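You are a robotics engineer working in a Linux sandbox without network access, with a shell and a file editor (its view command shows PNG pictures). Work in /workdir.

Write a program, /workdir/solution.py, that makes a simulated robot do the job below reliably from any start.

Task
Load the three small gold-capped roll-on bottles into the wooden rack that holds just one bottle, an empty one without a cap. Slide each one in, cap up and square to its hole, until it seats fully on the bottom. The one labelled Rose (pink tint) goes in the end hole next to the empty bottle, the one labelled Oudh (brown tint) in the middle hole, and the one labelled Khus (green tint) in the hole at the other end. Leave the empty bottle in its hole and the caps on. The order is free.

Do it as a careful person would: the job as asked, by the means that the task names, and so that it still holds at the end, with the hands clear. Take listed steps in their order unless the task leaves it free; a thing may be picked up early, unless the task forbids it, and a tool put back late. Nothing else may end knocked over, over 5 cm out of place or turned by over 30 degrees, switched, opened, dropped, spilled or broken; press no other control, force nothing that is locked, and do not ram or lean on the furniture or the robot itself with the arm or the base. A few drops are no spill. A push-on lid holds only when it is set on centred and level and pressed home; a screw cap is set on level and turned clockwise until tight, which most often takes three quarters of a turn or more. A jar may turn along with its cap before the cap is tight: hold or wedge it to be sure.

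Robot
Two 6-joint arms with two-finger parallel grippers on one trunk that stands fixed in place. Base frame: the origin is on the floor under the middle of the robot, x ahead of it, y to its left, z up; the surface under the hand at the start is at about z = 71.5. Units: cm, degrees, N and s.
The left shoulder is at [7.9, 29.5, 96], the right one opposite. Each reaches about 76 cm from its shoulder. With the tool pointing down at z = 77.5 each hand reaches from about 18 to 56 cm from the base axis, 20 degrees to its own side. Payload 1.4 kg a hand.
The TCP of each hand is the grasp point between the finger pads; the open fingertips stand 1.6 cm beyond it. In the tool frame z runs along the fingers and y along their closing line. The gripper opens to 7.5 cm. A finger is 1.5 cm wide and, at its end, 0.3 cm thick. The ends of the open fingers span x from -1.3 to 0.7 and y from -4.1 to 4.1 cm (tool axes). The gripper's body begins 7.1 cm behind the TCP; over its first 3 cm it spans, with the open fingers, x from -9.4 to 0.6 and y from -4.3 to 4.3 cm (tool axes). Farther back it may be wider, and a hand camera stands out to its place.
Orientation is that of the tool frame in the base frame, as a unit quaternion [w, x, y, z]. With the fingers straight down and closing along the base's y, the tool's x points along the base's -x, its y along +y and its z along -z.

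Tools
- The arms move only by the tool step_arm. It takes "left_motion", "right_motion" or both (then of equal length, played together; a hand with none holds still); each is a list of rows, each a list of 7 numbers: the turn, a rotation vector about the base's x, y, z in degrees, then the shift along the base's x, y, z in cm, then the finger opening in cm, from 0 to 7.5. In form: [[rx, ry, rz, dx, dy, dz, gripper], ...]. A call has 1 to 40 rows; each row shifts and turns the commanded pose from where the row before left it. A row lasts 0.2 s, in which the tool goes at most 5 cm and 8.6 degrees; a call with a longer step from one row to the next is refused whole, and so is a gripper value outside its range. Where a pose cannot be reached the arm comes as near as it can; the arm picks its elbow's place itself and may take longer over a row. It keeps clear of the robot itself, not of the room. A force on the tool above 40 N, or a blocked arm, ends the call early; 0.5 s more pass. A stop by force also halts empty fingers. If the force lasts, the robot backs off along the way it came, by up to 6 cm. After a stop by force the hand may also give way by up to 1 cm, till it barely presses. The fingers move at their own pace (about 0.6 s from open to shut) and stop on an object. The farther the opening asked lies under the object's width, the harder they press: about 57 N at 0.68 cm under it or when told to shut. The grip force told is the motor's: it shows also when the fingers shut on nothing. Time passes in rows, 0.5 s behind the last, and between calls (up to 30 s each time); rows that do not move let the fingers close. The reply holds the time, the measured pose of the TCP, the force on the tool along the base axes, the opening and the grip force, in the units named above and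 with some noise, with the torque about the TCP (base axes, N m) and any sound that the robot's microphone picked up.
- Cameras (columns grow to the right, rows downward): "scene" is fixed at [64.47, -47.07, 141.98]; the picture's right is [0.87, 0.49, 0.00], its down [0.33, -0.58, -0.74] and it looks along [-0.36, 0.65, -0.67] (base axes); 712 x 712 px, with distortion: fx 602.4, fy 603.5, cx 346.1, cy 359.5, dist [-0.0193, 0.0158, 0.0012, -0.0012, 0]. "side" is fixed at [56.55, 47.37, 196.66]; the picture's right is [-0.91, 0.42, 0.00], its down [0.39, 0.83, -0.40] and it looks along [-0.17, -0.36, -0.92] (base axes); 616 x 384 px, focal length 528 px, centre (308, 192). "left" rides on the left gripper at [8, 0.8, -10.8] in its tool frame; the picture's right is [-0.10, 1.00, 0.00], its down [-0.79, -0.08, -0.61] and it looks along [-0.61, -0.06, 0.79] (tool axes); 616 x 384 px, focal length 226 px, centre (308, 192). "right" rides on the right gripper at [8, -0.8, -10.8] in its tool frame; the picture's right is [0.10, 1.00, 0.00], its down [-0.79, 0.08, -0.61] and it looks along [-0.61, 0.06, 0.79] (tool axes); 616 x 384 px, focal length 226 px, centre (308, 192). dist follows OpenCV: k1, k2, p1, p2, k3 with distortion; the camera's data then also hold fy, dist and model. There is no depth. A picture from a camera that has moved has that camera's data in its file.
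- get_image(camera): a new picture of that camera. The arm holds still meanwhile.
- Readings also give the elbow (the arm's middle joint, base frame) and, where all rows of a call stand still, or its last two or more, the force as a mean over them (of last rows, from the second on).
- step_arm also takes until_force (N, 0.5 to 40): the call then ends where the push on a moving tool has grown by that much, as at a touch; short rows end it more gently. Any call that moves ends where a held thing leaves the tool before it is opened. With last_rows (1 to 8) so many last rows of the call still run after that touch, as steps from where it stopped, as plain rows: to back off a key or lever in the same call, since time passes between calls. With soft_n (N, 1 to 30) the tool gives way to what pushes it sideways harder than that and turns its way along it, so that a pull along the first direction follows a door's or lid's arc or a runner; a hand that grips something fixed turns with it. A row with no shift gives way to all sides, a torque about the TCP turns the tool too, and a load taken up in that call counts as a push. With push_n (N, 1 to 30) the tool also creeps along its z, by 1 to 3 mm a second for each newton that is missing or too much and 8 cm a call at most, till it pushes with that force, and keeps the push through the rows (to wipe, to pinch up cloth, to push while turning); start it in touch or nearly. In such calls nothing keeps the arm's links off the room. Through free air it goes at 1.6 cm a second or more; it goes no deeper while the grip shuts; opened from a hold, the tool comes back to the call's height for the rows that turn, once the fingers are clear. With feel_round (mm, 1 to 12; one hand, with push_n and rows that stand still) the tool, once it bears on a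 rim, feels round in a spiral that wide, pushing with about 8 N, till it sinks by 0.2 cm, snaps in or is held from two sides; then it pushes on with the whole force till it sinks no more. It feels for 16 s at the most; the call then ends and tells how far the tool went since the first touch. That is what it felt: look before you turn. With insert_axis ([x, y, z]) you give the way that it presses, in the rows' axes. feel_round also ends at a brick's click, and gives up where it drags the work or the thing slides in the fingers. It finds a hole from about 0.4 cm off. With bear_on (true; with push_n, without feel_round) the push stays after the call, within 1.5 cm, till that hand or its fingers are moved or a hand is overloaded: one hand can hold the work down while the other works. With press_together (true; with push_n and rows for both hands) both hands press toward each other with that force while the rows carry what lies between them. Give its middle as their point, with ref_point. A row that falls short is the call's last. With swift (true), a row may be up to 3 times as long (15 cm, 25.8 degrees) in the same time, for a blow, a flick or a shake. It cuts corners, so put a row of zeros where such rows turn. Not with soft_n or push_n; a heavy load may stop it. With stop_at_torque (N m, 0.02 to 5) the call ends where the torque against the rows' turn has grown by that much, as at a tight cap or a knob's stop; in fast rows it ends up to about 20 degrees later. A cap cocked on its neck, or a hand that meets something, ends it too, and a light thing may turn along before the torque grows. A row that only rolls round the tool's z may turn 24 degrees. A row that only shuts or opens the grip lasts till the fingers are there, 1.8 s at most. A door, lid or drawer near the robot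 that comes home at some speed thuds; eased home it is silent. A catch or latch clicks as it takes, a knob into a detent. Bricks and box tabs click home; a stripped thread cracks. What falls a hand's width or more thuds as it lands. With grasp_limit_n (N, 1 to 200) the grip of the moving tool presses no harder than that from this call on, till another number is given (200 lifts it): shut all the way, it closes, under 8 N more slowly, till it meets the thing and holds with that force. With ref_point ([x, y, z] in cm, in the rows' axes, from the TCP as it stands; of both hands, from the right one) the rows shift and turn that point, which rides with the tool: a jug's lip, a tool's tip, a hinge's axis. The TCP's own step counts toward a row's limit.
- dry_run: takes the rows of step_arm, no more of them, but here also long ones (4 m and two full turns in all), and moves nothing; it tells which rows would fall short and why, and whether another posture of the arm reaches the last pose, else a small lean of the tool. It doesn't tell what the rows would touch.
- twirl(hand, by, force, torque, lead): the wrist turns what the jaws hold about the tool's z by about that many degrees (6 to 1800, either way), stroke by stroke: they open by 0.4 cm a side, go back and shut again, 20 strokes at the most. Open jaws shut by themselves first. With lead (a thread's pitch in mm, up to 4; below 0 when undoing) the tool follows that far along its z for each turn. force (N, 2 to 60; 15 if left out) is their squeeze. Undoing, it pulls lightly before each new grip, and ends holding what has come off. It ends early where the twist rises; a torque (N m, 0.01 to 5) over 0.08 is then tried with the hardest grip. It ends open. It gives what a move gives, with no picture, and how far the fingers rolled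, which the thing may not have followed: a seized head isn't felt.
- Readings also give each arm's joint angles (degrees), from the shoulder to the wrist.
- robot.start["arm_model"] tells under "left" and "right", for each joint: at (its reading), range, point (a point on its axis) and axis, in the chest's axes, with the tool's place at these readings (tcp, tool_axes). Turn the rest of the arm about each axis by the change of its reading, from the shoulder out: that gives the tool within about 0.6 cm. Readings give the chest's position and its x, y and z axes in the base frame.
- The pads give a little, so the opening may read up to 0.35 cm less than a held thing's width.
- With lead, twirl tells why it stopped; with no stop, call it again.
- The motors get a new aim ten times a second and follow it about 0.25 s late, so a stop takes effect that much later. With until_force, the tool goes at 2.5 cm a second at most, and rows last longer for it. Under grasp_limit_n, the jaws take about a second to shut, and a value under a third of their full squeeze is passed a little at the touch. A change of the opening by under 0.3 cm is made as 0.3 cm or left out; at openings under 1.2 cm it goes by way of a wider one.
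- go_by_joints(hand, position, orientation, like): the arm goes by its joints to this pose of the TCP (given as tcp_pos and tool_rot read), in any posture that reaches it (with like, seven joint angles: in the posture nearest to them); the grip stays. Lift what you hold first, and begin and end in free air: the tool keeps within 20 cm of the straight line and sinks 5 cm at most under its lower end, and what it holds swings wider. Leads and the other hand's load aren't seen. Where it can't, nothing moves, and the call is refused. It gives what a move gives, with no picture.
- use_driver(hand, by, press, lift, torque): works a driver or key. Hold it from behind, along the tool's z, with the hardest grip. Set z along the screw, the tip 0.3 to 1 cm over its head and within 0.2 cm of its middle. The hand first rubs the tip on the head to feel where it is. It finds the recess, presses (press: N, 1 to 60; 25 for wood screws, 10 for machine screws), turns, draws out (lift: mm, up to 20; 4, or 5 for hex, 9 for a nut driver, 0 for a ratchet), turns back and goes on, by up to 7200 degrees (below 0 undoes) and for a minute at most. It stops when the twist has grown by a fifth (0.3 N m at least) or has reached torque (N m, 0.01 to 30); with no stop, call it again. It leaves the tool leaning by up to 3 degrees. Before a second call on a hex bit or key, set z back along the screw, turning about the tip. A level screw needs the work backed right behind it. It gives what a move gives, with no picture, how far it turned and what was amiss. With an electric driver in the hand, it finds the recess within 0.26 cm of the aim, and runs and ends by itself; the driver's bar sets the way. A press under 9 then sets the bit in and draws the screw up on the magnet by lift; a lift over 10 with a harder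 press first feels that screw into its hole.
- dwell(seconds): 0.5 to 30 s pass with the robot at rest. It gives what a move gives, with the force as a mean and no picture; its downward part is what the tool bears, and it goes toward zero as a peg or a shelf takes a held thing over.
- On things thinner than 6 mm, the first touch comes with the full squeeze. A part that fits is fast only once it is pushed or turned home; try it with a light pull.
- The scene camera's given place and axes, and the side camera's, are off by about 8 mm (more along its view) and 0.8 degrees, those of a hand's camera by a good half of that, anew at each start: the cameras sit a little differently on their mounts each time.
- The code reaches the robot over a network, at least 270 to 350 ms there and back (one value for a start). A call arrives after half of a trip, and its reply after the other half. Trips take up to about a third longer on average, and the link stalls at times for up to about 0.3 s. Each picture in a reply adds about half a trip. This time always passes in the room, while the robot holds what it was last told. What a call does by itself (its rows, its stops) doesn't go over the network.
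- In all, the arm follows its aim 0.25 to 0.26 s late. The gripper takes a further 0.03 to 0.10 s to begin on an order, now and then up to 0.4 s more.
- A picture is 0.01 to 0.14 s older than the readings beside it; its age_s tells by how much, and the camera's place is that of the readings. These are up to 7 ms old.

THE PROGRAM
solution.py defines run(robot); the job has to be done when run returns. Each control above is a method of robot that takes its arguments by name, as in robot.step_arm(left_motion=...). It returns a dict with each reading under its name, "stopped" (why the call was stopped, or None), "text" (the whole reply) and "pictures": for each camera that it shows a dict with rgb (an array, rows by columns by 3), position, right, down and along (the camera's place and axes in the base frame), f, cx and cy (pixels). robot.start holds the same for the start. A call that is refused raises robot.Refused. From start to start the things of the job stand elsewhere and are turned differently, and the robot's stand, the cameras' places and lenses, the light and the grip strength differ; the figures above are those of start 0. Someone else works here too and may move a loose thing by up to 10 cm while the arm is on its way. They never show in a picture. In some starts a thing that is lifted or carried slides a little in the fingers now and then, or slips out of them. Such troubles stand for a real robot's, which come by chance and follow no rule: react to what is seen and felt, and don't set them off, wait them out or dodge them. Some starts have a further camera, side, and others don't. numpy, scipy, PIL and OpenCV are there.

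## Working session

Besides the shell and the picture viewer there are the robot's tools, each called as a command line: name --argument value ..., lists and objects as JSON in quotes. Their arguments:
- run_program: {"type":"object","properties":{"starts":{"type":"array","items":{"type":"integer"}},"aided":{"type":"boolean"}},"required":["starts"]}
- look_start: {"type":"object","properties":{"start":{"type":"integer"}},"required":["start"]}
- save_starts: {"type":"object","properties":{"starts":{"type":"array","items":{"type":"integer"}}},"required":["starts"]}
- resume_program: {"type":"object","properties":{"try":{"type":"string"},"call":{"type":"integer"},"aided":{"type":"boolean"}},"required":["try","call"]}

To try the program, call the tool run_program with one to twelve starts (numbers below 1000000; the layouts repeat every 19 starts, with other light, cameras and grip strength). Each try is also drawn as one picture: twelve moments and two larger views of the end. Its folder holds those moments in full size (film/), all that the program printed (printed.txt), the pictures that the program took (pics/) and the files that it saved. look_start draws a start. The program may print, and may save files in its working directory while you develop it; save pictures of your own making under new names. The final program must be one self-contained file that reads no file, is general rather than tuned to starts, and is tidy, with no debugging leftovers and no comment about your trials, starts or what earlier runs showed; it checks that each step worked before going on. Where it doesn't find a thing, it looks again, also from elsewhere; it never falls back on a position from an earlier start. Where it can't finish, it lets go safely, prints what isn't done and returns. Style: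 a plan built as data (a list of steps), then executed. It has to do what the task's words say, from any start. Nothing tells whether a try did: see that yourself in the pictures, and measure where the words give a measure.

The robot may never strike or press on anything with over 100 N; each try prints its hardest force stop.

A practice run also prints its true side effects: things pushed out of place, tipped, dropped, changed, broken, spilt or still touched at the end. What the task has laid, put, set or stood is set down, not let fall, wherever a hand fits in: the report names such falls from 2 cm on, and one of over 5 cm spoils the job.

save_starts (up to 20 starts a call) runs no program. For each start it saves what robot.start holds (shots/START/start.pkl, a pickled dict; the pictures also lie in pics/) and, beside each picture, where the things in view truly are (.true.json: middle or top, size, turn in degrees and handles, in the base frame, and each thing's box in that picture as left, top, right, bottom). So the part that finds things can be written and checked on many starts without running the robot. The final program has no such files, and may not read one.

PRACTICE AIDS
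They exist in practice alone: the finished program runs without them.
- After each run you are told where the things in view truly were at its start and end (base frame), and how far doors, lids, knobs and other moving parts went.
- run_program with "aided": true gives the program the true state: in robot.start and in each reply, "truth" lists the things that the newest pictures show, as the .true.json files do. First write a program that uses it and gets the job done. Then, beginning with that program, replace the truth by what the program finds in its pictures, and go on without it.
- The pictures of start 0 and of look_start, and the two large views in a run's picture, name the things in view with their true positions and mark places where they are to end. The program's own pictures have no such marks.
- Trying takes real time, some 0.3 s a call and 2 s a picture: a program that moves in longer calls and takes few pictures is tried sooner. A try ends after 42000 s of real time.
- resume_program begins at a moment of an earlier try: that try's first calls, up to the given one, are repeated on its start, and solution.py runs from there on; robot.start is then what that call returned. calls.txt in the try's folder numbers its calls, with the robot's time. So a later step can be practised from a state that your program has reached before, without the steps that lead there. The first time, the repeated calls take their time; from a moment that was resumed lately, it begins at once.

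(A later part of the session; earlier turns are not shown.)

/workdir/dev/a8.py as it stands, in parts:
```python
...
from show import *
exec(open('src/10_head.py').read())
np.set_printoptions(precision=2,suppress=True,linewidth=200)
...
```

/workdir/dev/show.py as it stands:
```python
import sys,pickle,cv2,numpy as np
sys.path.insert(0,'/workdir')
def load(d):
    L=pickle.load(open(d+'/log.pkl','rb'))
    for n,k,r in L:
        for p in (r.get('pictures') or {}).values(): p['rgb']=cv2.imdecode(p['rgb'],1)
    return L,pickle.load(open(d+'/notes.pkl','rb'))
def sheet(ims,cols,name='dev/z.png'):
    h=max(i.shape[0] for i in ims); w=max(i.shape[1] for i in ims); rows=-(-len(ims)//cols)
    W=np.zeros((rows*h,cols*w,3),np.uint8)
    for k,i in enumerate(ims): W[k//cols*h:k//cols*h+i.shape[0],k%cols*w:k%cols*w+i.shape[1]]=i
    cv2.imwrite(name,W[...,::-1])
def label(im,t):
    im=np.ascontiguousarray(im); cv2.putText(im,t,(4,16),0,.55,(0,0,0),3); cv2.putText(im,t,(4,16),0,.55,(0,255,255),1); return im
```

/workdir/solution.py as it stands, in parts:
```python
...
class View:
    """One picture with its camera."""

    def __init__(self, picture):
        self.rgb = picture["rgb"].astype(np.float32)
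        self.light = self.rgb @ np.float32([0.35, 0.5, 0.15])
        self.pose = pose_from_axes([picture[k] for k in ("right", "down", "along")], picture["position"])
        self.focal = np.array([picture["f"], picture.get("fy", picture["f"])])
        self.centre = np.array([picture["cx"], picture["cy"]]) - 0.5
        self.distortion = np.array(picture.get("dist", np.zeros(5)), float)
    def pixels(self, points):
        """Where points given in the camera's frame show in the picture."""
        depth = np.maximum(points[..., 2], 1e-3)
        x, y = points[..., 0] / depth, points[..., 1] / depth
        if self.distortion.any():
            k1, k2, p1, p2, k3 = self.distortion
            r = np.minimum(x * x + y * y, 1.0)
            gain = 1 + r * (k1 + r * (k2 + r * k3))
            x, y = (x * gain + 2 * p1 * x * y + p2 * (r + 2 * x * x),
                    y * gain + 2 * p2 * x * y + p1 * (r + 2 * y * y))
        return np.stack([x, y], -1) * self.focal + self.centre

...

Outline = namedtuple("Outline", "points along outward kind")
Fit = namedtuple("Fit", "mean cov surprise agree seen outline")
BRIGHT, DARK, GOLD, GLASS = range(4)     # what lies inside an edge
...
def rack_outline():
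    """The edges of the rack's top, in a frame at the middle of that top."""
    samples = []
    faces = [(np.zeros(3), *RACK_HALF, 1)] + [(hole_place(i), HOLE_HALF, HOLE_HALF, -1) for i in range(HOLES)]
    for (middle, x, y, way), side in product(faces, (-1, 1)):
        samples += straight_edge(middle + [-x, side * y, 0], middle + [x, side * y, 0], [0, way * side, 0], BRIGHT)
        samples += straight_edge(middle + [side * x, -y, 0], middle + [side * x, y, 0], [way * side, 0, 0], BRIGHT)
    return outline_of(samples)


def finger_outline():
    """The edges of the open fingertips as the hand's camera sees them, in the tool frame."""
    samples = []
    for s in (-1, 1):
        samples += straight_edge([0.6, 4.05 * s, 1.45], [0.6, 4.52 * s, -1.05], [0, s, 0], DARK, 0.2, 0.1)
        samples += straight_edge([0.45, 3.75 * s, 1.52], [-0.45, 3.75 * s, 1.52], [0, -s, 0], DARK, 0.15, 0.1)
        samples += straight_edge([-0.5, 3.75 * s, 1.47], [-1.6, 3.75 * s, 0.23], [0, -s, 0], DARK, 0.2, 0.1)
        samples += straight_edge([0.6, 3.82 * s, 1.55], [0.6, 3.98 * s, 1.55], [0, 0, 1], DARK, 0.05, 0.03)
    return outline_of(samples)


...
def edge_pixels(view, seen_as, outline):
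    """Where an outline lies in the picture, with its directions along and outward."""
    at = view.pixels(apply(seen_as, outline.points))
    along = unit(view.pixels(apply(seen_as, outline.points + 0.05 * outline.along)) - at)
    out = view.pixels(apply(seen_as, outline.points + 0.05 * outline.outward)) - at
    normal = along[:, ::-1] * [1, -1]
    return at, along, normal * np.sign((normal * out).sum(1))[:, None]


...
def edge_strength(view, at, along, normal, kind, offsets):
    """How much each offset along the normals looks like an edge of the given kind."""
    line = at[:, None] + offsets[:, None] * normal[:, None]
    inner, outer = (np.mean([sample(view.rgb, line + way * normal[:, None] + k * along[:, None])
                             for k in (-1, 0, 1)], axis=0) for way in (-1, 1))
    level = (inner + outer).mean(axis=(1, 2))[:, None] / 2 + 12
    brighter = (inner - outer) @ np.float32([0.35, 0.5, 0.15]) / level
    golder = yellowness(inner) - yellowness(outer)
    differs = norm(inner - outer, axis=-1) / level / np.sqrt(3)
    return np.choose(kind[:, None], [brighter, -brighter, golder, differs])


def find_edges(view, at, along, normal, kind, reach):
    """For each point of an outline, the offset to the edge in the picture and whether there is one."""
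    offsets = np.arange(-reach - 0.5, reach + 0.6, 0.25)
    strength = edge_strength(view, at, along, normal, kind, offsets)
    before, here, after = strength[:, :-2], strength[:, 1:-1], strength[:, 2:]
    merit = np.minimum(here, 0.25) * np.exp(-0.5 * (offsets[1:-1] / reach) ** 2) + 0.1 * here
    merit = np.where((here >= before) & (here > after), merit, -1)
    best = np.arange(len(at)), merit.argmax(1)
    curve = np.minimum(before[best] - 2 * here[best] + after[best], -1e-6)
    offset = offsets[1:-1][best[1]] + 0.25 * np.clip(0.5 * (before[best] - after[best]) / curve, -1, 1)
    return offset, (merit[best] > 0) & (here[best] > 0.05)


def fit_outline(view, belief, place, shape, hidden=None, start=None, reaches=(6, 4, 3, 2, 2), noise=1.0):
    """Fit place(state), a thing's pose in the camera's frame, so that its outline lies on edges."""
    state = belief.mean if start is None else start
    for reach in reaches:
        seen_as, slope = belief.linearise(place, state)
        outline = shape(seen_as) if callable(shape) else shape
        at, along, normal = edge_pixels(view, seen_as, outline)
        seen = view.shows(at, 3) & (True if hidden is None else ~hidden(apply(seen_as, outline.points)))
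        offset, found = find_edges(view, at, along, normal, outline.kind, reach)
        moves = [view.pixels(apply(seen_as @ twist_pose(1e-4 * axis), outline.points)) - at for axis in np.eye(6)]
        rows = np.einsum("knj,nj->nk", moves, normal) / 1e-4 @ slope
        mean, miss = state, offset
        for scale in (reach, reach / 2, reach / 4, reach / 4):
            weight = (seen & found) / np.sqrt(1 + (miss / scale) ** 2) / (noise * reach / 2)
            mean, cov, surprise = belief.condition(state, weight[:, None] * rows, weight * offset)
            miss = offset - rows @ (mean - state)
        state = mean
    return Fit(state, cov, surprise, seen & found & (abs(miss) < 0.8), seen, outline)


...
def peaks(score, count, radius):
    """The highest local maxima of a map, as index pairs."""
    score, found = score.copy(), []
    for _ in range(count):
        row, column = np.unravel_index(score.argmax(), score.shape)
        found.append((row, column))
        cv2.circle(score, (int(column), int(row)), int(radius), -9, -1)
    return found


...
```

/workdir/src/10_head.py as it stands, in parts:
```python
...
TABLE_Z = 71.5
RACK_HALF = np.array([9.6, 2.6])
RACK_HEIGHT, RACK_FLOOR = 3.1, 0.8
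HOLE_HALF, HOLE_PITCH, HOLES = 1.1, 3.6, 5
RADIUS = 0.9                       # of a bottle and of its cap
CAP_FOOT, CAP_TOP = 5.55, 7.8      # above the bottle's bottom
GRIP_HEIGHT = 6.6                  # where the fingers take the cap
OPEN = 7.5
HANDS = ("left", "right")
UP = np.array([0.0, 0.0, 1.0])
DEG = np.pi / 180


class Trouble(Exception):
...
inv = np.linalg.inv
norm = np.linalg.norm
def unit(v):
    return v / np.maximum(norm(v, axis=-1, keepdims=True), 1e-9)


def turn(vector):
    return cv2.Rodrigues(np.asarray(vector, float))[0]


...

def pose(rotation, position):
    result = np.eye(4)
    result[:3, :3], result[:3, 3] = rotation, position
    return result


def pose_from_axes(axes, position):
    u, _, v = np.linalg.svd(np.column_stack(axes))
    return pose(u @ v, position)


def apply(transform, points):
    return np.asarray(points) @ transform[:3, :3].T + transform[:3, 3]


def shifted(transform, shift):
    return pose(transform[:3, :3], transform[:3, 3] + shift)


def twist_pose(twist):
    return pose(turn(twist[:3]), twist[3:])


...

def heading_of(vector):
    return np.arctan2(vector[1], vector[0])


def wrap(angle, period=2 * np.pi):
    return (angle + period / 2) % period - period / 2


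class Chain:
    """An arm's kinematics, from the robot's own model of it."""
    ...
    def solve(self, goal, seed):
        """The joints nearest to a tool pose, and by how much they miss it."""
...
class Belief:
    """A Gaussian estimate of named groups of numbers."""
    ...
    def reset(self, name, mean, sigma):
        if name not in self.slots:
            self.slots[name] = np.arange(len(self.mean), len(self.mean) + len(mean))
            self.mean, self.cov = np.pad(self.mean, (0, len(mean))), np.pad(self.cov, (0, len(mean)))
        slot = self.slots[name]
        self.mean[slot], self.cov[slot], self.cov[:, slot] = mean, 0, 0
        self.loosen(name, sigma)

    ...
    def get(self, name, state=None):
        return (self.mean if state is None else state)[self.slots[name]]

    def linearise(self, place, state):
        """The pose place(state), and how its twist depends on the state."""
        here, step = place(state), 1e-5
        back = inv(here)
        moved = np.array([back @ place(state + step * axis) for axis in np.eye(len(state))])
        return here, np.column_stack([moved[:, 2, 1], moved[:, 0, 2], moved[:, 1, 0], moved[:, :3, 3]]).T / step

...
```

```bash
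cd /workdir && python3 - <<'EOF'
import re
s=open('src/10_head.py').read()
a=s.index('    def linearise(self, place, state):')
s=s[:a]+'''    @staticmethod
    def slope(function, state):
        here, step = function(state), 1e-5
        return np.column_stack([function(state + step * axis) - here for axis in np.eye(len(state))]) / step

    def condition(self, state, slope, residual):
        """Mean, covariance and surprise, given that slope @ (truth - state) = residual +- 1."""
        basis, triangle = np.linalg.qr(slope)
        residual = basis.T @ residual + triangle @ (state - self.mean)
        spread = triangle @ self.cov @ triangle.T + np.eye(len(triangle))
        gain = np.linalg.solve(spread, triangle @ self.cov).T
        cov = self.cov - gain @ triangle @ self.cov
        surprise = np.sqrt(residual @ np.linalg.solve(spread, residual))
        return self.mean + gain @ residual, (cov + cov.T) / 2, surprise

    def given(self, error, sigma):
        """Mean and covariance, given that error(state) = 0 +- sigma."""
        def scaled(state):
            return np.atleast_1d(error(state) / np.asarray(sigma))
        return self.condition(self.mean, self.slope(scaled, self.mean), -scaled(self.mean))[:2]

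    def adopt(self, estimate):
        self.mean, self.cov = estimate[:2]
'''
s=s.replace('''RADIUS = 0.9                       # of a bottle and of its cap
CAP_FOOT, CAP_TOP = 5.55, 7.8      # above the bottle's bottom
GRIP_HEIGHT = 6.6                  # where the fingers take the cap
''','''RADIUS, CAP_RADIUS = 0.9, 0.88
LABEL_FOOT, LABEL_TOP = 1.2, 3.6     # heights above a bottle's bottom
CAP_FOOT, CAP_TOP = 5.6, 7.8
GRIP_HEIGHT = 6.6
''')
open('src/10_head.py','w').write(s)
EOF
cat > src/20_vision.py <<'EOF'


# ---------------------------------------------------------------- pictures and outlines

class View:
    """One picture with its camera."""

    def __init__(self, picture):
        self.rgb = picture["rgb"].astype(np.float32)
        self.light = self.rgb @ LUMA
        self.clear = np.pad(np.ones_like(self.light)[3:-3, 3:-3], 3)
        self.pose = pose_from_axes([picture[k] for k in ("right", "down", "along")], picture["position"])
        self.focal = np.array([picture["f"], picture.get("fy", picture["f"])])
        self.centre = np.array([picture["cx"], picture["cy"]]) - 0.5
        self.distortion = np.array(picture.get("dist", np.zeros(5)), float)

    def pixels(self, points):
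        """Where points given in the camera's frame show in the picture."""
        depth = np.maximum(points[..., 2], 1e-3)
        x, y = points[..., 0] / depth, points[..., 1] / depth
        if self.distortion.any():
            k1, k2, p1, p2, k3 = self.distortion
            r = np.minimum(x * x + y * y, 1.0)
            gain = 1 + r * (k1 + r * (k2 + r * k3))
            x, y = (x * gain + 2 * p1 * x * y + p2 * (r + 2 * x * x),
                    y * gain + 2 * p2 * x * y + p1 * (r + 2 * y * y))
        return np.stack([x, y], -1) * self.focal + self.centre

    def project(self, points):
        return self.pixels(apply(inv(self.pose), points))

    def hide(self, corners):
        """Leave out what lies behind a convex body, given in the camera's frame."""
        cv2.fillConvexPoly(self.clear, cv2.convexHull(np.int32(self.pixels(corners).round())), 0)

    def shows(self, pixels):
        return sample(self.clear, pixels) > 0.9


def sample(image, pixels):
    grid = np.clip(pixels, -1e4, 1e4).astype(np.float32).reshape(-1, *pixels.shape[-2:])
    values = cv2.remap(image, grid[..., 0], grid[..., 1], cv2.INTER_LINEAR, borderMode=cv2.BORDER_REPLICATE)
    return values.reshape(pixels.shape[:-1] + image.shape[2:])


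def yellowness(rgb):
    return np.log((rgb[..., 1] + 10) / (rgb[..., 2] + 10))


Outline = namedtuple("Outline", "points along outward kind")
Fit = namedtuple("Fit", "mean cov surprise agree seen outline")
BRIGHT, DARK, GOLD, OTHER, GLASS = range(5)     # what lies inside an edge


def outline_of(samples):
    return Outline(*(np.array(column) for column in zip(*samples)))


def straight_edge(a, b, outward, kind, spacing=0.4, margin=0.25):
    a, b = np.array(a, float), np.array(b, float)
    length = norm(b - a)
    parts = np.linspace(margin, length - margin, max(2, int(length / spacing))) / length
    return [(a + part * (b - a), (b - a) / length, outward, kind) for part in parts]


def round_edge(radius, height, angles, way, kind):
    return [(radius * direction(a) + height * UP, direction(a + np.pi / 2), way * UP, kind) for a in angles]


def hole_place(hole):
    return np.array([HOLE_PITCH * (hole - (HOLES - 1) / 2), 0.0, 0.0])


def rack_outline():
    """The edges of the rack's top, in a frame at the middle of that top."""
    samples = []
    faces = [(np.zeros(3), *RACK_HALF, 1)] + [(hole_place(i), HOLE_HALF, HOLE_HALF, -1) for i in range(HOLES)]
    for (middle, x, y, way), side in product(faces, (-1, 1)):
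        samples += straight_edge(middle + [-x, side * y, 0], middle + [x, side * y, 0], [0, way * side, 0], BRIGHT)
        samples += straight_edge(middle + [side * x, -y, 0], middle + [side * x, y, 0], [way * side, 0, 0], BRIGHT)
    return outline_of(samples)


def finger_outline():
    """The edges of the open fingertips as the hand's camera sees them, in the tool frame."""
    samples = []
    for s in (-1, 1):
        samples += straight_edge([0.6, 4.05 * s, 1.45], [0.6, 4.52 * s, -1.05], [0, s, 0], DARK, 0.2, 0.1)
        samples += straight_edge([0.45, 3.75 * s, 1.52], [-0.45, 3.75 * s, 1.52], [0, -s, 0], DARK, 0.15, 0.1)
        samples += straight_edge([-0.5, 3.75 * s, 1.47], [-1.6, 3.75 * s, 0.23], [0, -s, 0], DARK, 0.2, 0.1)
        samples += straight_edge([0.6, 3.82 * s, 1.55], [0.6, 3.98 * s, 1.55], [0, 0, 1], DARK, 0.05, 0.03)
    return outline_of(samples)


RACK_OUTLINE, FINGER_OUTLINE = rack_outline(), finger_outline()


def bottle_outline(seen_as):
    """The edges of a bottle as a camera sees them, in a frame at the middle of its bottom."""
    eye = inv(seen_as)[:3, 3]
    front, arc = heading_of(eye), np.linspace(-45, 45, 7) * DEG
    graze = np.arccos(min(RADIUS / norm(eye[:2]), 1))
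    samples = round_edge(RADIUS, LABEL_FOOT, front + arc, -1, BRIGHT)
    samples += round_edge(RADIUS, LABEL_TOP, front + arc, 1, BRIGHT)
    samples += round_edge(CAP_RADIUS, CAP_FOOT, front + arc, -1, GOLD)
    samples += round_edge(CAP_RADIUS, CAP_TOP - 0.07, front + arc, 1, DARK)
    if eye[2] > CAP_TOP + 0.25 * norm(eye[:2]):
        samples += round_edge(CAP_RADIUS - 0.05, CAP_TOP, front + np.pi + arc, 1, OTHER)
    for side in (direction(front - graze), direction(front + graze)):
        samples += straight_edge(CAP_RADIUS * side + CAP_FOOT * UP, CAP_RADIUS * side + CAP_TOP * UP, side, GOLD, 0.3)
        samples += straight_edge(0.85 * side + LABEL_FOOT * UP, 0.85 * side + 4.8 * UP, side, GLASS, 0.5)
    return outline_of(samples)


def edge_pixels(view, seen_as, outline):
    """Where an outline lies in the picture, with its directions along and outward."""
    at = view.pixels(apply(seen_as, outline.points))
    along = unit(view.pixels(apply(seen_as, outline.points + 0.05 * outline.along)) - at)
    out = view.pixels(apply(seen_as, outline.points + 0.05 * outline.outward)) - at
    normal = along[:, ::-1] * [1, -1]
    return at, along, normal * np.sign((normal * out).sum(1))[:, None]


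def edge_strength(view, at, along, normal, kind, offsets):
    """How much each offset along the normals looks like an edge of the given kind."""
    line = at[:, None] + offsets[:, None] * normal[:, None]
    inner, outer = (np.mean([sample(view.rgb, line + way * normal[:, None] + k * along[:, None])
                             for k in (-1, 0, 1)], axis=0) for way in (-1, 1))
    level = (inner + outer).mean(axis=(1, 2))[:, None] / 2 + 12
    brighter = (inner - outer) @ LUMA / level
    golder = yellowness(inner) - yellowness(outer)
    differs = norm(inner - outer, axis=-1) / level / np.sqrt(3)
    return np.choose(kind[:, None], [brighter, -brighter, golder, differs, differs])


def find_edges(view, at, along, normal, kind, reach):
    """For each point of an outline, the offset to the edge in the picture and whether there is one."""
    offsets = np.arange(-reach - 0.5, reach + 0.6, 0.25)
    strength = edge_strength(view, at, along, normal, kind, offsets)
    before, here, after = strength[:, :-2], strength[:, 1:-1], strength[:, 2:]
    merit = np.minimum(here, 0.25) * np.exp(-0.5 * (offsets[1:-1] / reach) ** 2) + 0.1 * here
    merit = np.where((here >= before) & (here > after), merit, -1)
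    best = np.arange(len(at)), merit.argmax(1)
    curve = np.minimum(before[best] - 2 * here[best] + after[best], -1e-6)
    offset = offsets[1:-1][best[1]] + 0.25 * np.clip(0.5 * (before[best] - after[best]) / curve, -1, 1)
    return offset, (merit[best] > 0) & (here[best] > 0.05)


def fit_outline(view, belief, place, shape, start=None, reaches=(6, 4, 3, 2, 2), noise=1.0):
    """Fit place(state), a thing's pose in the camera's frame, so that its outline lies on edges."""
    state = belief.mean if start is None else start
    for reach in reaches:
        seen_as = place(state)
        outline = shape(seen_as) if callable(shape) else shape
        at, along, normal = edge_pixels(view, seen_as, outline)
        offset, found = find_edges(view, at, along, normal, outline.kind, reach)
        rows = belief.slope(lambda s: (view.pixels(apply(place(s), outline.points)) * normal).sum(1), state)
        seen = view.shows(at)
        glass = seen & found & (outline.kind == GLASS)
        if glass.any():                             # the glass tells its middle, but not its width
            offset[glass] -= offset[glass].mean()
            rows[glass] -= rows[glass].mean(axis=0)
        miss = offset
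        for scale in (reach, reach / 2, reach / 4, reach / 4):
            weight = (seen & found) / np.sqrt(1 + (miss / scale) ** 2) / (noise * reach / 2)
            mean, cov, surprise = belief.condition(state, weight[:, None] * rows, weight * offset)
            miss = offset - rows @ (mean - state)
        state = mean
    return Fit(state, cov, surprise, seen & found & (abs(miss) < 0.8), seen, outline)


def agreement(fit, part=True):
    """The share of an outline's visible points that lie on edges."""
    return (fit.agree & part).sum() / max((fit.seen & part).sum(), 1)


# ---------------------------------------------------------------- searching the table

def table_grid(low, high, cell, z):
    xs, ys = np.arange(low[0], high[0], cell), np.arange(low[1], high[1], cell)
    return np.stack([*np.meshgrid(xs, ys), np.full((len(ys), len(xs)), z)], -1)


def peaks(score, count, radius):
    """The highest local maxima of a map, as index pairs."""
    score, found = score.copy(), []
    for _ in range(count):
        row, column = np.unravel_index(score.argmax(), score.shape)
        found.append((row, column))
        cv2.circle(score, (int(column), int(row)), int(radius), -9, -1)
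    return found


def search_racks(view, low, high, count, apart, cell=0.25):
    """Poses where the picture looks like a bright top with a row of dark holes, with their scores."""
    pad = int(11 / cell)
    grid = table_grid(np.array(low) - pad * cell, np.array(high) + pad * cell, cell, TABLE_Z + RACK_HEIGHT)
    pixels = view.project(grid)
    shown = np.float32(view.shows(pixels))
    image = (np.log(sample(view.light, pixels) + 12) - 4.5) * shown
    x, y = np.meshgrid(*[np.arange(-pad, pad + 1) * cell] * 2)
    yaws, scores = np.arange(0, 180, 4) * DEG, []

    def summed(values, weights):
        return cv2.matchTemplate(values, np.float32(weights), cv2.TM_CCORR)

    for yaw in yaws:
        u, v = abs(x * np.cos(yaw) + y * np.sin(yaw)), abs(y * np.cos(yaw) - x * np.sin(yaw))
        area = (u < RACK_HALF[0] + 0.6) & (v < RACK_HALF[1] + 0.6)
        wood = (u < RACK_HALF[0]) & (v < RACK_HALF[1])
        pattern = wood - 2.0 * (wood & (abs(wrap(u, HOLE_PITCH)) < HOLE_HALF) & (v < HOLE_HALF))
        pattern = (pattern - pattern[area].mean()) * area
        number = np.maximum(summed(shown, area), 1)
        level = summed(image, area) / number
        variance = np.maximum(summed(image * image, area) / number - level ** 2, 0) + 0.003
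        match = summed(image, pattern) - level * summed(shown, pattern)
        scores.append(match / np.sqrt(variance * (pattern ** 2).sum() * area.sum()))
    best, which = np.max(scores, axis=0), np.argmax(scores, axis=0)
    return [(best[r, c], pose(turn(yaws[which[r, c]] * UP), grid[r + pad, c + pad]))
            for r, c in peaks(best, count, apart / cell)]


def bottle_surface(view, bottoms, axis, height, across):
    """The pixels of the point on a bottle's near side at a height, and so far across from its middle."""
    centres = bottoms + height * axis
    side = unit(np.cross(axis, view.pose[:3, 3] - centres))
    front = np.cross(side, axis) * np.sqrt(max(RADIUS ** 2 - across ** 2, 0))
    return view.project(centres + across * side + front)


def search_bottles(view, low, high, axes, count, cell=0.25):
    """Poses where the picture looks like a gold cap on a bottle along one of the axes, with their scores."""
    gold, scores, places = yellowness(view.rgb), [], []
    for axis in axes:
        bottoms = table_grid(low, high, cell, TABLE_Z + RADIUS * (1 - axis[2])) - GRIP_HEIGHT * axis * [1, 1, 0]

        def mean_at(image, heights, acrosses):
            return np.mean([sample(image, bottle_surface(view, bottoms, axis, height, across))
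                            for height, across in product(heights, acrosses)], axis=0)

        cap = np.min([mean_at(gold, [height], (-0.5, 0, 0.5)) for height in (6.0, 7.1)], axis=0)
        around = [mean_at(gold, (6.1, 7.1), [-1.4]), mean_at(gold, (6.1, 7.1), [1.4]),
                  mean_at(gold, (4.9, 4.2), (-0.4, 0.4)), mean_at(gold, (3.2, 1.8), (-0.4, 0.4))]
        score = cap - (np.max(around, axis=0) + np.mean(around, axis=0)) / 2
        scores.append(np.where(mean_at(view.clear, (2.0, 6.6), [0]) > 0.9, score, -1))
        places.append(bottoms)
    best, which = np.max(scores, axis=0), np.argmax(scores, axis=0)
    return [(best[at], bottle_pose(places[which[at]][at], axes[which[at]])) for at in peaks(best, count, 3 / cell)]


def bottle_pose(bottom, axis):
    """The frame of a bottle that stands or lies; when it lies, its x points down."""
    return pose(turn(heading_of(axis) * UP) @ turn([0, np.arccos(axis[2]), 0]), bottom)


def tint_of(view, bottle):
    """How green and how light a bottle's oil is, measured against the paper of its label."""
    def colours(heights):
        return sample(view.rgb, np.array([bottle_surface(view, bottle[:3, 3], bottle[:3, 2], height, across)
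                                          for height, across in product(heights, np.linspace(-0.5, 0.5, 7))]))
    oil, label = np.median(colours(np.linspace(3.85, 4.5, 5)), axis=0), colours(np.linspace(1.4, 3.4, 12))
    paper = label[label @ LUMA >= np.median(label @ LUMA)].mean(axis=0)
    share = np.log((oil + 5) / (paper + 5))
    return np.array([share[1] - share[0], share @ LUMA])


def neck_glitter(view, rack):
    """For each hole, how much fine detail shows where the neck of a bottle in it would be."""
    corners = np.sqrt(np.maximum(cv2.cornerMinEigenVal(np.log(view.light + 12), 3), 0))
    result = []
    for hole in range(HOLES):
        foot = apply(rack, hole_place(hole))
        pixels = np.array([bottle_surface(view, foot, UP, height, across)
                           for height, across in product(np.linspace(2.8, 4.4, 8), np.linspace(-0.7, 0.7, 7))])
        result.append(sample(corners, pixels).mean() if view.shows(pixels).all() else np.nan)
    return np.array(result)
EOF
python3 - <<'EOF'
s=open('/workdir/src/10_head.py').read()
s=s.replace('''DEG = np.pi / 180
''','''DEG = np.pi / 180
LUMA = np.float32([0.35, 0.5, 0.15])
''').replace('''def heading_of(vector):''','''def direction(heading):
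    return np.array([np.cos(heading), np.sin(heading), 0.0])


def heading_of(vector):''').rstrip('\n')+'\n'
open('/workdir/src/10_head.py','w').write(s)
EOF
cat > dev/t1.py <<'EOF'
import sys,time,json; sys.path.insert(0,'dev')
from show import *
import glob
exec(''.join(open(f).read() for f in sorted(glob.glob('src/[12]*.py'))))
np.set_printoptions(precision=2,suppress=True,linewidth=200)
RK={}
for c,ss in {(36.1,-3.5):(0,8),(39.6,-21.2):(1,9),(29,-10.6):(2,10),(36.1,-17.7):(3,11),(29,-17.7):(4,12),(36.1,-10.6):(5,13,16),(39.6,-7.1):(6,14,17),(46.7,-7.1):(7,15,18)}.items():
    for s in ss: RK[s]=np.array(c)
OFF=np.array([[12,12],[16.9,21.2],[26.1,26.1]])
if __name__=='__main__':
  for i in range(19):
    s=pickle.load(open('shots/%d/start.pkl'%i,'rb'))
    for cam in('scene','side'):
        v=View(s['pictures'][cam]); t=time.time()
        R=search_racks(v,(15,-65),(85,65),3,10); t1=time.time()
        C=search_bottles(v,(15,-65),(85,65),[UP],6)
        def who(T):
            d=norm(RK[i]+OFF-T[:2,3],axis=1); return 'KOR'[d.argmin()]+'%.1f'%d.min() if d.min()<3.5 else 'x(%.0f,%.0f)'%tuple(T[:2,3]-RK[i])
        print(i,cam,' '.join('%.2f:%.1f'%(sc,norm(T[:2,3]-RK[i])) for sc,T in R),'|',' '.join('%.2f:%s'%(sc,who(T)) for sc,T in C),'%.1f %.1f'%(t1-t,time.time()-t1),neck_glitter(v,R[0][1])*100)
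EOF
python3 dev/t1.py
```

```text
0 scene 0.81:1.9 0.48:10.2 0.42:11.0 | 0.98:R2.6 0.89:O2.3 0.73:K2.2 0.48:x(37,4) 0.29:x(35,6) 0.22:x(41,5) 0.5 0.3 [1.83 1.45 2.18 7.73 1.91]
0 side 0.78:0.6 0.51:50.3 0.50:10.3 | 0.45:K0.6 0.33:x(39,7) 0.32:x(35,-15) 0.28:x(-19,-53) 0.27:x(44,19) 0.23:R0.6 0.4 0.3 [16.77 17.84 21.65 16.67 10.81]
1 scene 0.84:0.9 0.48:11.6 0.47:10.2 | 0.79:K1.1 0.70:O1.0 0.64:R0.7 0.14:x(28,3) 0.14:x(7,8) 0.13:x(-5,-5) 0.4 0.3 [ 3.47  3.87  3.66 10.6   4.5 ]
1 side 0.66:0.2 0.46:10.9 0.41:10.5 | 0.39:x(35,8) 0.30:x(35,13) 0.28:R0.1 0.23:x(13,-32) 0.22:x(16,-28) 0.22:K0.2 0.4 0.3 [14.68  6.64 13.76 12.62 14.82]
2 scene 0.76:0.9 0.43:11.8 0.42:10.2 | 1.06:R2.7 0.95:O2.2 0.86:K1.9 0.53:x(40,8) 0.50:x(35,9) 0.37:x(38,5) 0.5 0.3 [ 1.69  1.63  3.02 10.66  4.64]
2 side 0.77:56.3 0.77:1.2 0.49:10.0 | 0.37:x(36,10) 0.34:x(32,11) 0.34:R0.8 0.30:O1.1 0.25:K1.2 0.25:x(4,-44) 0.4 0.3 [ 5.83  4.19 10.6  10.12 11.73]
3 scene 0.83:0.9 0.47:11.5 0.42:10.2 | 1.03:R1.0 0.93:O0.8 0.86:K1.1 0.32:x(34,9) 0.15:x(15,-11) 0.13:x(28,2) 0.4 0.3 [ 1.79  1.64  1.7  10.12  2.67]
3 side 0.79:1.0 0.58:52.2 0.52:11.8 | 0.69:R0.8 0.68:K1.0 0.59:x(36,11) 0.51:x(31,12) 0.46:O0.9 0.30:x(35,7) 0.5 0.3 [14.47 14.94 12.09 14.85 12.38]
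4 scene 0.80:1.0 0.49:11.0 0.37:10.8 | 0.65:K1.0 0.43:O1.0 0.32:R1.0 0.24:x(36,7) 0.20:x(38,16) 0.18:x(37,12) 0.4 0.3 [2.77 3.75 2.66 6.82 2.62]
4 side 0.79:55.8 0.74:1.2 0.52:11.2 | 0.44:x(-0,6) 0.42:x(34,13) 0.35:O1.0 0.34:R1.2 0.34:x(3,9) 0.33:x(36,11) 0.4 0.3 [21.35 13.57 16.14 14.94 18.35]
5 scene 0.86:1.6 0.50:12.2 0.44:9.6 | 0.91:R1.5 0.87:O1.5 0.77:K1.6 0.45:x(35,6) 0.27:x(33,8) 0.25:x(39,8) 0.5 0.3 [1.18 1.48 1.75 6.18 3.28]
5 side 0.54:52.4 0.47:0.7 0.36:43.7 | 0.58:R0.9 0.48:O0.8 0.44:K0.7 0.43:x(37,11) 0.33:x(32,12) 0.26:x(6,-40) 0.4 0.3 [ 8.63 16.02   nan   nan   nan]
6 scene 0.80:0.8 0.55:11.2 0.43:10.6 | 0.74:K0.8 0.66:O0.8 0.55:R0.7 0.47:x(40,12) 0.29:x(35,13) 0.22:x(38,9) 0.5 0.3 [5.31 4.21 3.26 8.63 3.98]
6 side 0.59:1.0 0.44:11.0 0.42:46.8 | 0.48:O1.0 0.40:x(37,11) 0.36:R1.1 0.30:x(37,7) 0.30:x(44,21) 0.29:K0.8 0.5 0.3 [12.99  2.84 12.97 22.87 12.34]
7 scene 0.85:1.9 0.49:9.1 0.46:12.3 | 0.70:K1.9 0.69:O1.7 0.59:R1.8 0.12:x(31,6) 0.12:x(9,10) 0.09:x(32,-14) 0.4 0.3 [2.78 4.6  3.43 9.28 4.51]
7 side 0.74:0.5 0.50:10.1 0.42:11.4 | 0.44:R0.5 0.34:x(35,13) 0.30:x(16,-28) 0.28:O0.2 0.26:x(36,9) 0.25:x(4,8) 0.4 0.3 [ 5.34  7.95  8.76 19.54  8.26]
8 scene 0.81:0.4 0.49:10.5 0.38:11.2 | 1.08:R0.7 1.06:O0.6 0.99:K0.3 0.13:x(16,11) 0.12:x(13,5) 0.11:x(1,-7) 0.5 0.3 [2.01 1.25 1.3  9.5  1.05]
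8 side 0.78:0.3 0.47:10.9 0.46:49.5 | 0.28:x(38,7) 0.21:x(40,11) 0.19:x(11,-35) 0.17:K0.4 0.17:x(35,-15) 0.17:x(20,-25) 0.4 0.3 [14.18 14.88  8.06 12.82  4.3 ]
9 scene 0.82:0.4 0.46:10.5 0.44:10.9 | 1.08:O0.4 1.05:R0.5 1.00:K0.2 0.58:x(35,5) 0.31:x(37,3) 0.31:x(36,9) 0.4 0.3 [ 5.49  3.88  4.12 10.5   4.39]
9 side 0.75:0.8 0.50:11.6 0.39:47.6 | 0.31:x(38,7) 0.27:x(36,11) 0.26:x(27,-18) 0.25:K0.8 0.23:x(18,-28) 0.22:R1.2 0.5 0.3 [18.68 10.34  5.11 12.17  4.3 ]
10 scene 0.73:1.1 0.39:12.0 0.39:9.5 | 1.04:R1.8 1.02:O1.4 0.83:K1.4 0.41:x(35,10) 0.33:x(40,9) 0.31:x(39,6) 0.5 0.4 [ 1.5   1.65  1.71 10.09  1.56]
10 side 0.77:0.4 0.72:56.8 0.46:10.2 | 0.23:x(48,20) 0.23:x(34,9) 0.23:R0.5 0.22:O0.4 0.22:x(7,-40) 0.20:x(55,27) 0.5 0.3 [ 6.51  9.3   7.47 14.97  7.9 ]
11 scene 0.84:0.4 0.45:10.9 0.44:10.5 | 1.12:K0.7 1.07:O0.2 1.00:R0.9 0.31:x(30,5) 0.21:x(4,2) 0.15:x(28,2) 0.5 0.3 [ 2.07  2.25  5.29 13.3   1.48]
11 side 0.76:0.2 0.50:10.7 0.48:10.7 | 0.39:K0.2 0.28:O0.0 0.23:R1.2 0.21:x(-3,-3) 0.20:x(21,-2) 0.20:x(35,-16) 0.4 0.3 [25.43 22.27 16.65 25.56  9.5 ]
12 scene 0.78:2.0 0.47:12.8 0.47:9.0 | 0.87:O1.7 0.85:R1.6 0.85:K1.8 0.62:x(36,16) 0.56:x(38,14) 0.35:x(33,15) 0.4 0.3 [ 2.29  6.37  5.63 10.87  4.31]
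12 side 0.76:1.8 0.71:56.4 0.51:11.7 | 0.30:x(25,-17) 0.28:K1.7 0.24:x(36,13) 0.24:x(53,32) 0.24:R1.3 0.18:x(29,-14) 0.5 0.3 [12.34  8.32  7.64 10.93 10.85]
13 scene 0.66:2.0 0.33:9.1 0.33:23.7 | 1.06:R2.1 0.99:O2.3 0.98:K2.2 0.58:x(34,5) 0.50:x(39,3) 0.33:x(37,7) 0.5 0.3 [2.17 1.5  1.62 8.85 1.51]
13 side 0.78:0.9 0.50:10.1 0.42:11.7 | 0.47:x(38,7) 0.34:K0.7 0.31:x(-20,-54) 0.29:x(39,10) 0.27:x(33,12) 0.25:x(8,5) 0.5 0.3 [33.72 26.6  21.69 16.64 16.18]
14 scene 0.81:0.2 0.52:10.6 0.43:10.6 | 1.06:O0.3 1.01:R0.3 0.88:K0.4 0.48:x(34,7) 0.36:x(37,3) 0.35:x(39,7) 0.5 0.3 [ 2.71  1.96  2.42 11.12  2.08]
14 side 0.76:0.2 0.45:11.0 0.45:47.3 | 0.32:x(40,9) 0.22:x(38,11) 0.21:x(38,6) 0.21:R0.4 0.17:x(26,-19) 0.14:x(33,11) 0.4 0.3 [3.63 3.53 3.02 9.6  2.88]
15 scene 0.85:1.1 0.47:9.7 0.46:11.8 | 0.96:R1.7 0.92:O1.5 0.84:K1.4 0.42:x(34,9) 0.40:x(37,5) 0.14:x(37,10) 0.5 0.3 [ 5.1   6.54  6.96 12.97  7.28]
15 side 0.79:0.7 0.56:10.0 0.47:11.4 | 0.54:K0.7 0.36:x(-19,-52) 0.32:x(-22,-49) 0.24:x(24,-21) 0.24:O1.2 0.21:x(38,9) 0.5 0.3 [28.04 28.02 28.27 24.98 11.47]
16 scene 0.82:0.5 0.46:10.1 0.42:11.3 | 1.02:O1.0 1.02:K0.9 0.99:R1.4 0.49:x(36,6) 0.43:x(37,3) 0.35:x(39,6) 0.5 0.3 [1.1  1.06 1.06 8.22 2.45]
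16 side 0.79:0.6 0.57:50.7 0.52:10.1 | 0.70:R1.1 0.45:x(36,8) 0.43:K0.9 0.42:O1.0 0.38:x(35,12) 0.37:x(49,25) 0.5 0.3 [11.6  11.61 15.15 22.35  9.94]
17 scene 0.84:0.4 0.49:10.4 0.39:11.1 | 1.14:O0.3 1.12:R0.4 0.99:K0.4 0.15:K3.1 0.13:x(10,6) 0.12:x(-2,-6) 0.5 0.3 [1.75 1.25 1.3  9.58 1.67]
17 side 0.76:1.1 0.46:11.5 0.43:71.7 | 0.25:x(38,7) 0.19:x(23,-20) 0.19:x(40,12) 0.17:x(36,12) 0.16:x(11,-34) 0.16:x(7,-38) 0.5 0.3 [10.92 12.3   8.03 14.93  3.49]
18 scene 0.79:1.7 0.44:11.4 0.33:10.6 | 1.03:O1.8 1.00:R1.6 0.88:K1.8 0.38:x(37,5) 0.36:x(34,9) 0.32:x(37,10) 0.4 0.3 [1.49 1.47 1.56 9.26 1.09]
18 side 0.78:0.4 0.48:10.5 0.37:10.9 | 0.38:x(38,11) 0.34:x(-22,-51) 0.31:x(-20,-53) 0.30:K1.6 0.27:x(0,1) 0.26:O0.5 0.5 0.3 [ 8.65  8.05 11.12 23.3  12.32]
```

```bash
cd /workdir && cat > dev/a14.py <<'EOF'
import sys,time,json; sys.path.insert(0,'dev')
from t1 import *
def hide(v,mount,width):
    back=inv(mount)
    for s in(-1,1):
        w=width/2
        v.hide(apply(back,[[x,s*(w+y),z] for x,y,z in FINGER]))
    v.hide(apply(back,BODY))
FINGER=[(0.8,-0.1,1.8),(0.8,.45,1.8),(-.6,-.1,1.8),(-.6,.45,1.8),(0.8,-.1,-5.5),(0.8,1.9,-5.5),(-6.8,-.1,-5.5),(-6.8,1.9,-5.5)]
BODY=[(x,y,z) for x in(1,-9.6) for y in(-5,5) for z in(-5.5,-10)]
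if __name__=='__main__':
  out={}; ims=[]
  for run,s in (('003_start0',0),('004_start0',0),('004_start12',12),('004_start7',7),('004_start1',1)):
    L,N=load('runs/'+run); st=L[0][2]
    ch=Chain(st['arm_model']['left'],pose_from_axes(st['chest axes'],st['chest position'])); C=inv(ch.tool)@View(st['pictures']['left']).pose
    R=pose(turn(45*DEG*UP),[*RK[s],74.6]); D=[]
    mount=[k['mount'] for i,t,k in N if t=='fingers']; mount=mount[-1] if mount else C
    q=ch.home; qprev=q
    for i,t,k in N:
        if 'eye' not in k or (run[:3]=='003' and (i>24 or t in('shut','lift'))): continue
        v=View(L[i][2]['pictures']['left']); q=ch.solve(v.pose@inv(C),ch.solve(v.pose@inv(C),q)[0])[0]
        hide(v,mount,k.get('width',7.5))
        best=None
        for sh in ((0,) if s in(0,12) else (0,-3.6,3.6)):
            E=shifted(k['eye'],sh*direction(45*DEG))
            B=Belief(); B.reset('e',np.zeros(6),[2*DEG]*3+[1,1,1])
            f=fit_outline(v,B,lambda x:inv(E@twist_pose(x))@R,RACK_OUTLINE,reaches=(10,8,6,4,3,2,2))
            sc=2*f.agree.sum()-f.seen.sum()
            if best is None or sc>best[0]: best=(sc,f,E@twist_pose(f.mean),sh)
        sc,f,E,sh=best
        ok=agreement(f)>.7 and f.seen.sum()>80
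        print(run,i,t,ok,sh,f.seen.sum(),round(agreement(f),2),np.sqrt(np.diag(f.cov))/[DEG,DEG,DEG,1,1,1])
        if ok: D.append(dict(i=i,tag=t,q=q,eye=E,cov=f.cov))
        if i in(3,13,20,24): ims.append((v.rgb*(.6+.4*v.clear[...,None])+[60,0,0]*(1-v.clear[...,None])).clip(0,255).astype(np.uint8))
    out[run]=dict(D=D,model=st['arm_model']['left'],chest=pose_from_axes(st['chest axes'],st['chest position']),C=C,mount=mount,s=s)
  pickle.dump(out,open('dev/eyes.pkl','wb')); sheet(ims[:9],3)
EOF
python3 dev/a14.py | awk '$4=="True"' | cut -c1-100
```

```text
003_start0 3 cal True 0 205 0.98 [0.52 0.75 0.19 0.44 0.29 0.09]
003_start0 5 cal True 0 220 0.97 [0.4  0.49 0.17 0.26 0.2  0.07]
003_start0 7 cal True 0 220 0.96 [0.45 0.42 0.21 0.22 0.23 0.07]
003_start0 9 cal True 0 220 0.99 [0.27 0.33 0.15 0.15 0.1  0.04]
003_start0 11 far True 0 202 0.97 [0.33 0.4  0.14 0.1  0.16 0.19]
003_start0 13 above True 0 136 0.91 [0.37 0.48 0.21 0.1  0.16 0.17]
003_start0 18 at True 0 118 0.9 [0.33 0.53 0.18 0.09 0.12 0.19]
003_start0 24 hover True 0 220 0.91 [0.29 0.24 0.12 0.08 0.1  0.05]
004_start0 3 cal True 0 216 0.99 [0.51 0.64 0.18 0.38 0.28 0.08]
004_start0 5 cal True 0 220 0.95 [0.41 0.49 0.17 0.26 0.2  0.07]
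004_start0 7 cal True 0 220 0.97 [0.45 0.42 0.2  0.22 0.23 0.06]
004_start0 9 cal True 0 220 0.99 [0.27 0.32 0.15 0.15 0.1  0.04]
004_start0 11 far0 True 0 201 0.96 [0.33 0.39 0.14 0.1  0.16 0.19]
004_start0 13 above0 True 0 133 0.9 [0.38 0.48 0.22 0.09 0.17 0.17]
004_start0 16 at0 True 0 115 0.91 [0.34 0.53 0.2  0.1  0.13 0.18]
004_start0 18 hover0 True 0 220 0.95 [0.3  0.24 0.14 0.09 0.11 0.06]
004_start0 35 low0 True 0 220 0.96 [0.27 0.23 0.11 0.08 0.09 0.05]
004_start0 46 hover2 True 0 216 0.94 [0.27 0.22 0.13 0.09 0.08 0.04]
004_start0 59 low2 True 0 220 0.94 [0.24 0.2  0.11 0.08 0.07 0.03]
004_start0 69 hover4 True 0 169 0.95 [0.31 0.27 0.16 0.1  0.1  0.06]
004_start0 89 low4 True 0 173 0.95 [0.25 0.27 0.14 0.09 0.07 0.05]
004_start12 3 cal True 0 191 0.97 [0.68 0.72 0.25 0.43 0.41 0.16]
004_start12 5 cal True 0 220 0.96 [0.43 0.54 0.18 0.29 0.21 0.08]
004_start12 7 cal True 0 220 0.95 [0.53 0.37 0.3  0.2  0.29 0.06]
004_start12 9 cal True 0 220 0.98 [0.31 0.3  0.16 0.14 0.12 0.04]
004_start12 11 far0 True 0 220 0.96 [0.47 0.42 0.13 0.12 0.24 0.25]
004_start12 13 above0 True 0 217 0.95 [0.43 0.27 0.1  0.06 0.18 0.16]
004_start12 17 at0 True 0 208 0.93 [0.4  0.29 0.09 0.06 0.14 0.18]
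004_start12 19 hover0 True 0 187 0.95 [0.28 0.25 0.14 0.09 0.09 0.06]
004_start12 33 low0 True 0 205 0.94 [0.23 0.21 0.11 0.07 0.07 0.05]
004_start12 35 far2 True 0 186 0.95 [0.51 0.54 0.16 0.15 0.3  0.44]
004_start12 37 above2 True 0 105 0.9 [0.59 0.67 0.28 0.25 0.29 0.4 ]
004_start12 41 at2 True 0 91 0.87 [0.56 0.74 0.32 0.33 0.24 0.45]
004_start12 43 hover2 True 0 220 0.96 [0.26 0.23 0.13 0.1  0.08 0.04]
004_start12 62 low2 True 0 220 0.95 [0.24 0.22 0.11 0.08 0.07 0.03]
004_start12 76 hover4 True 0 220 0.97 [0.26 0.23 0.14 0.09 0.09 0.05]
004_start12 98 low4 True 0 220 0.96 [0.23 0.22 0.11 0.07 0.07 0.05]
004_start7 3 cal True -3.6 170 0.95 [0.61 1.09 0.21 0.7  0.39 0.2 ]
004_start7 5 cal True -3.6 206 0.96 [0.5  0.65 0.2  0.38 0.29 0.09]
004_start7 7 cal True -3.6 220 0.98 [0.42 0.52 0.2  0.29 0.23 0.11]
004_start7 9 cal True -3.6 220 0.98 [0.29 0.39 0.17 0.19 0.12 0.06]
004_start7 11 far0 True -3.6 220 0.95 [0.3  0.4  0.16 0.12 0.15 0.16]
004_start7 13 above0 True -3.6 175 0.94 [0.31 0.38 0.19 0.09 0.13 0.12]
004_start7 21 at0 True -3.6 156 0.92 [0.28 0.43 0.16 0.09 0.1  0.13]
004_start7 36 far2 True -3.6 129 0.95 [0.37 0.74 0.28 0.18 0.24 0.37]
004_start1 3 cal True -3.6 184 1.0 [0.59 0.91 0.24 0.65 0.4  0.25]
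004_start1 5 cal True -3.6 185 0.99 [0.46 0.76 0.19 0.47 0.28 0.11]
004_start1 7 cal True -3.6 198 0.99 [0.46 0.53 0.25 0.32 0.3  0.1 ]
004_start1 9 cal True -3.6 220 0.99 [0.27 0.36 0.15 0.17 0.11 0.05]
004_start1 11 far0 True -3.6 220 0.97 [0.36 0.4  0.15 0.11 0.19 0.19]
004_start1 13 above0 True -3.6 206 0.95 [0.32 0.25 0.11 0.05 0.13 0.1 ]
004_start1 21 at0 True -3.6 204 0.93 [0.28 0.3  0.09 0.05 0.1  0.13]
```

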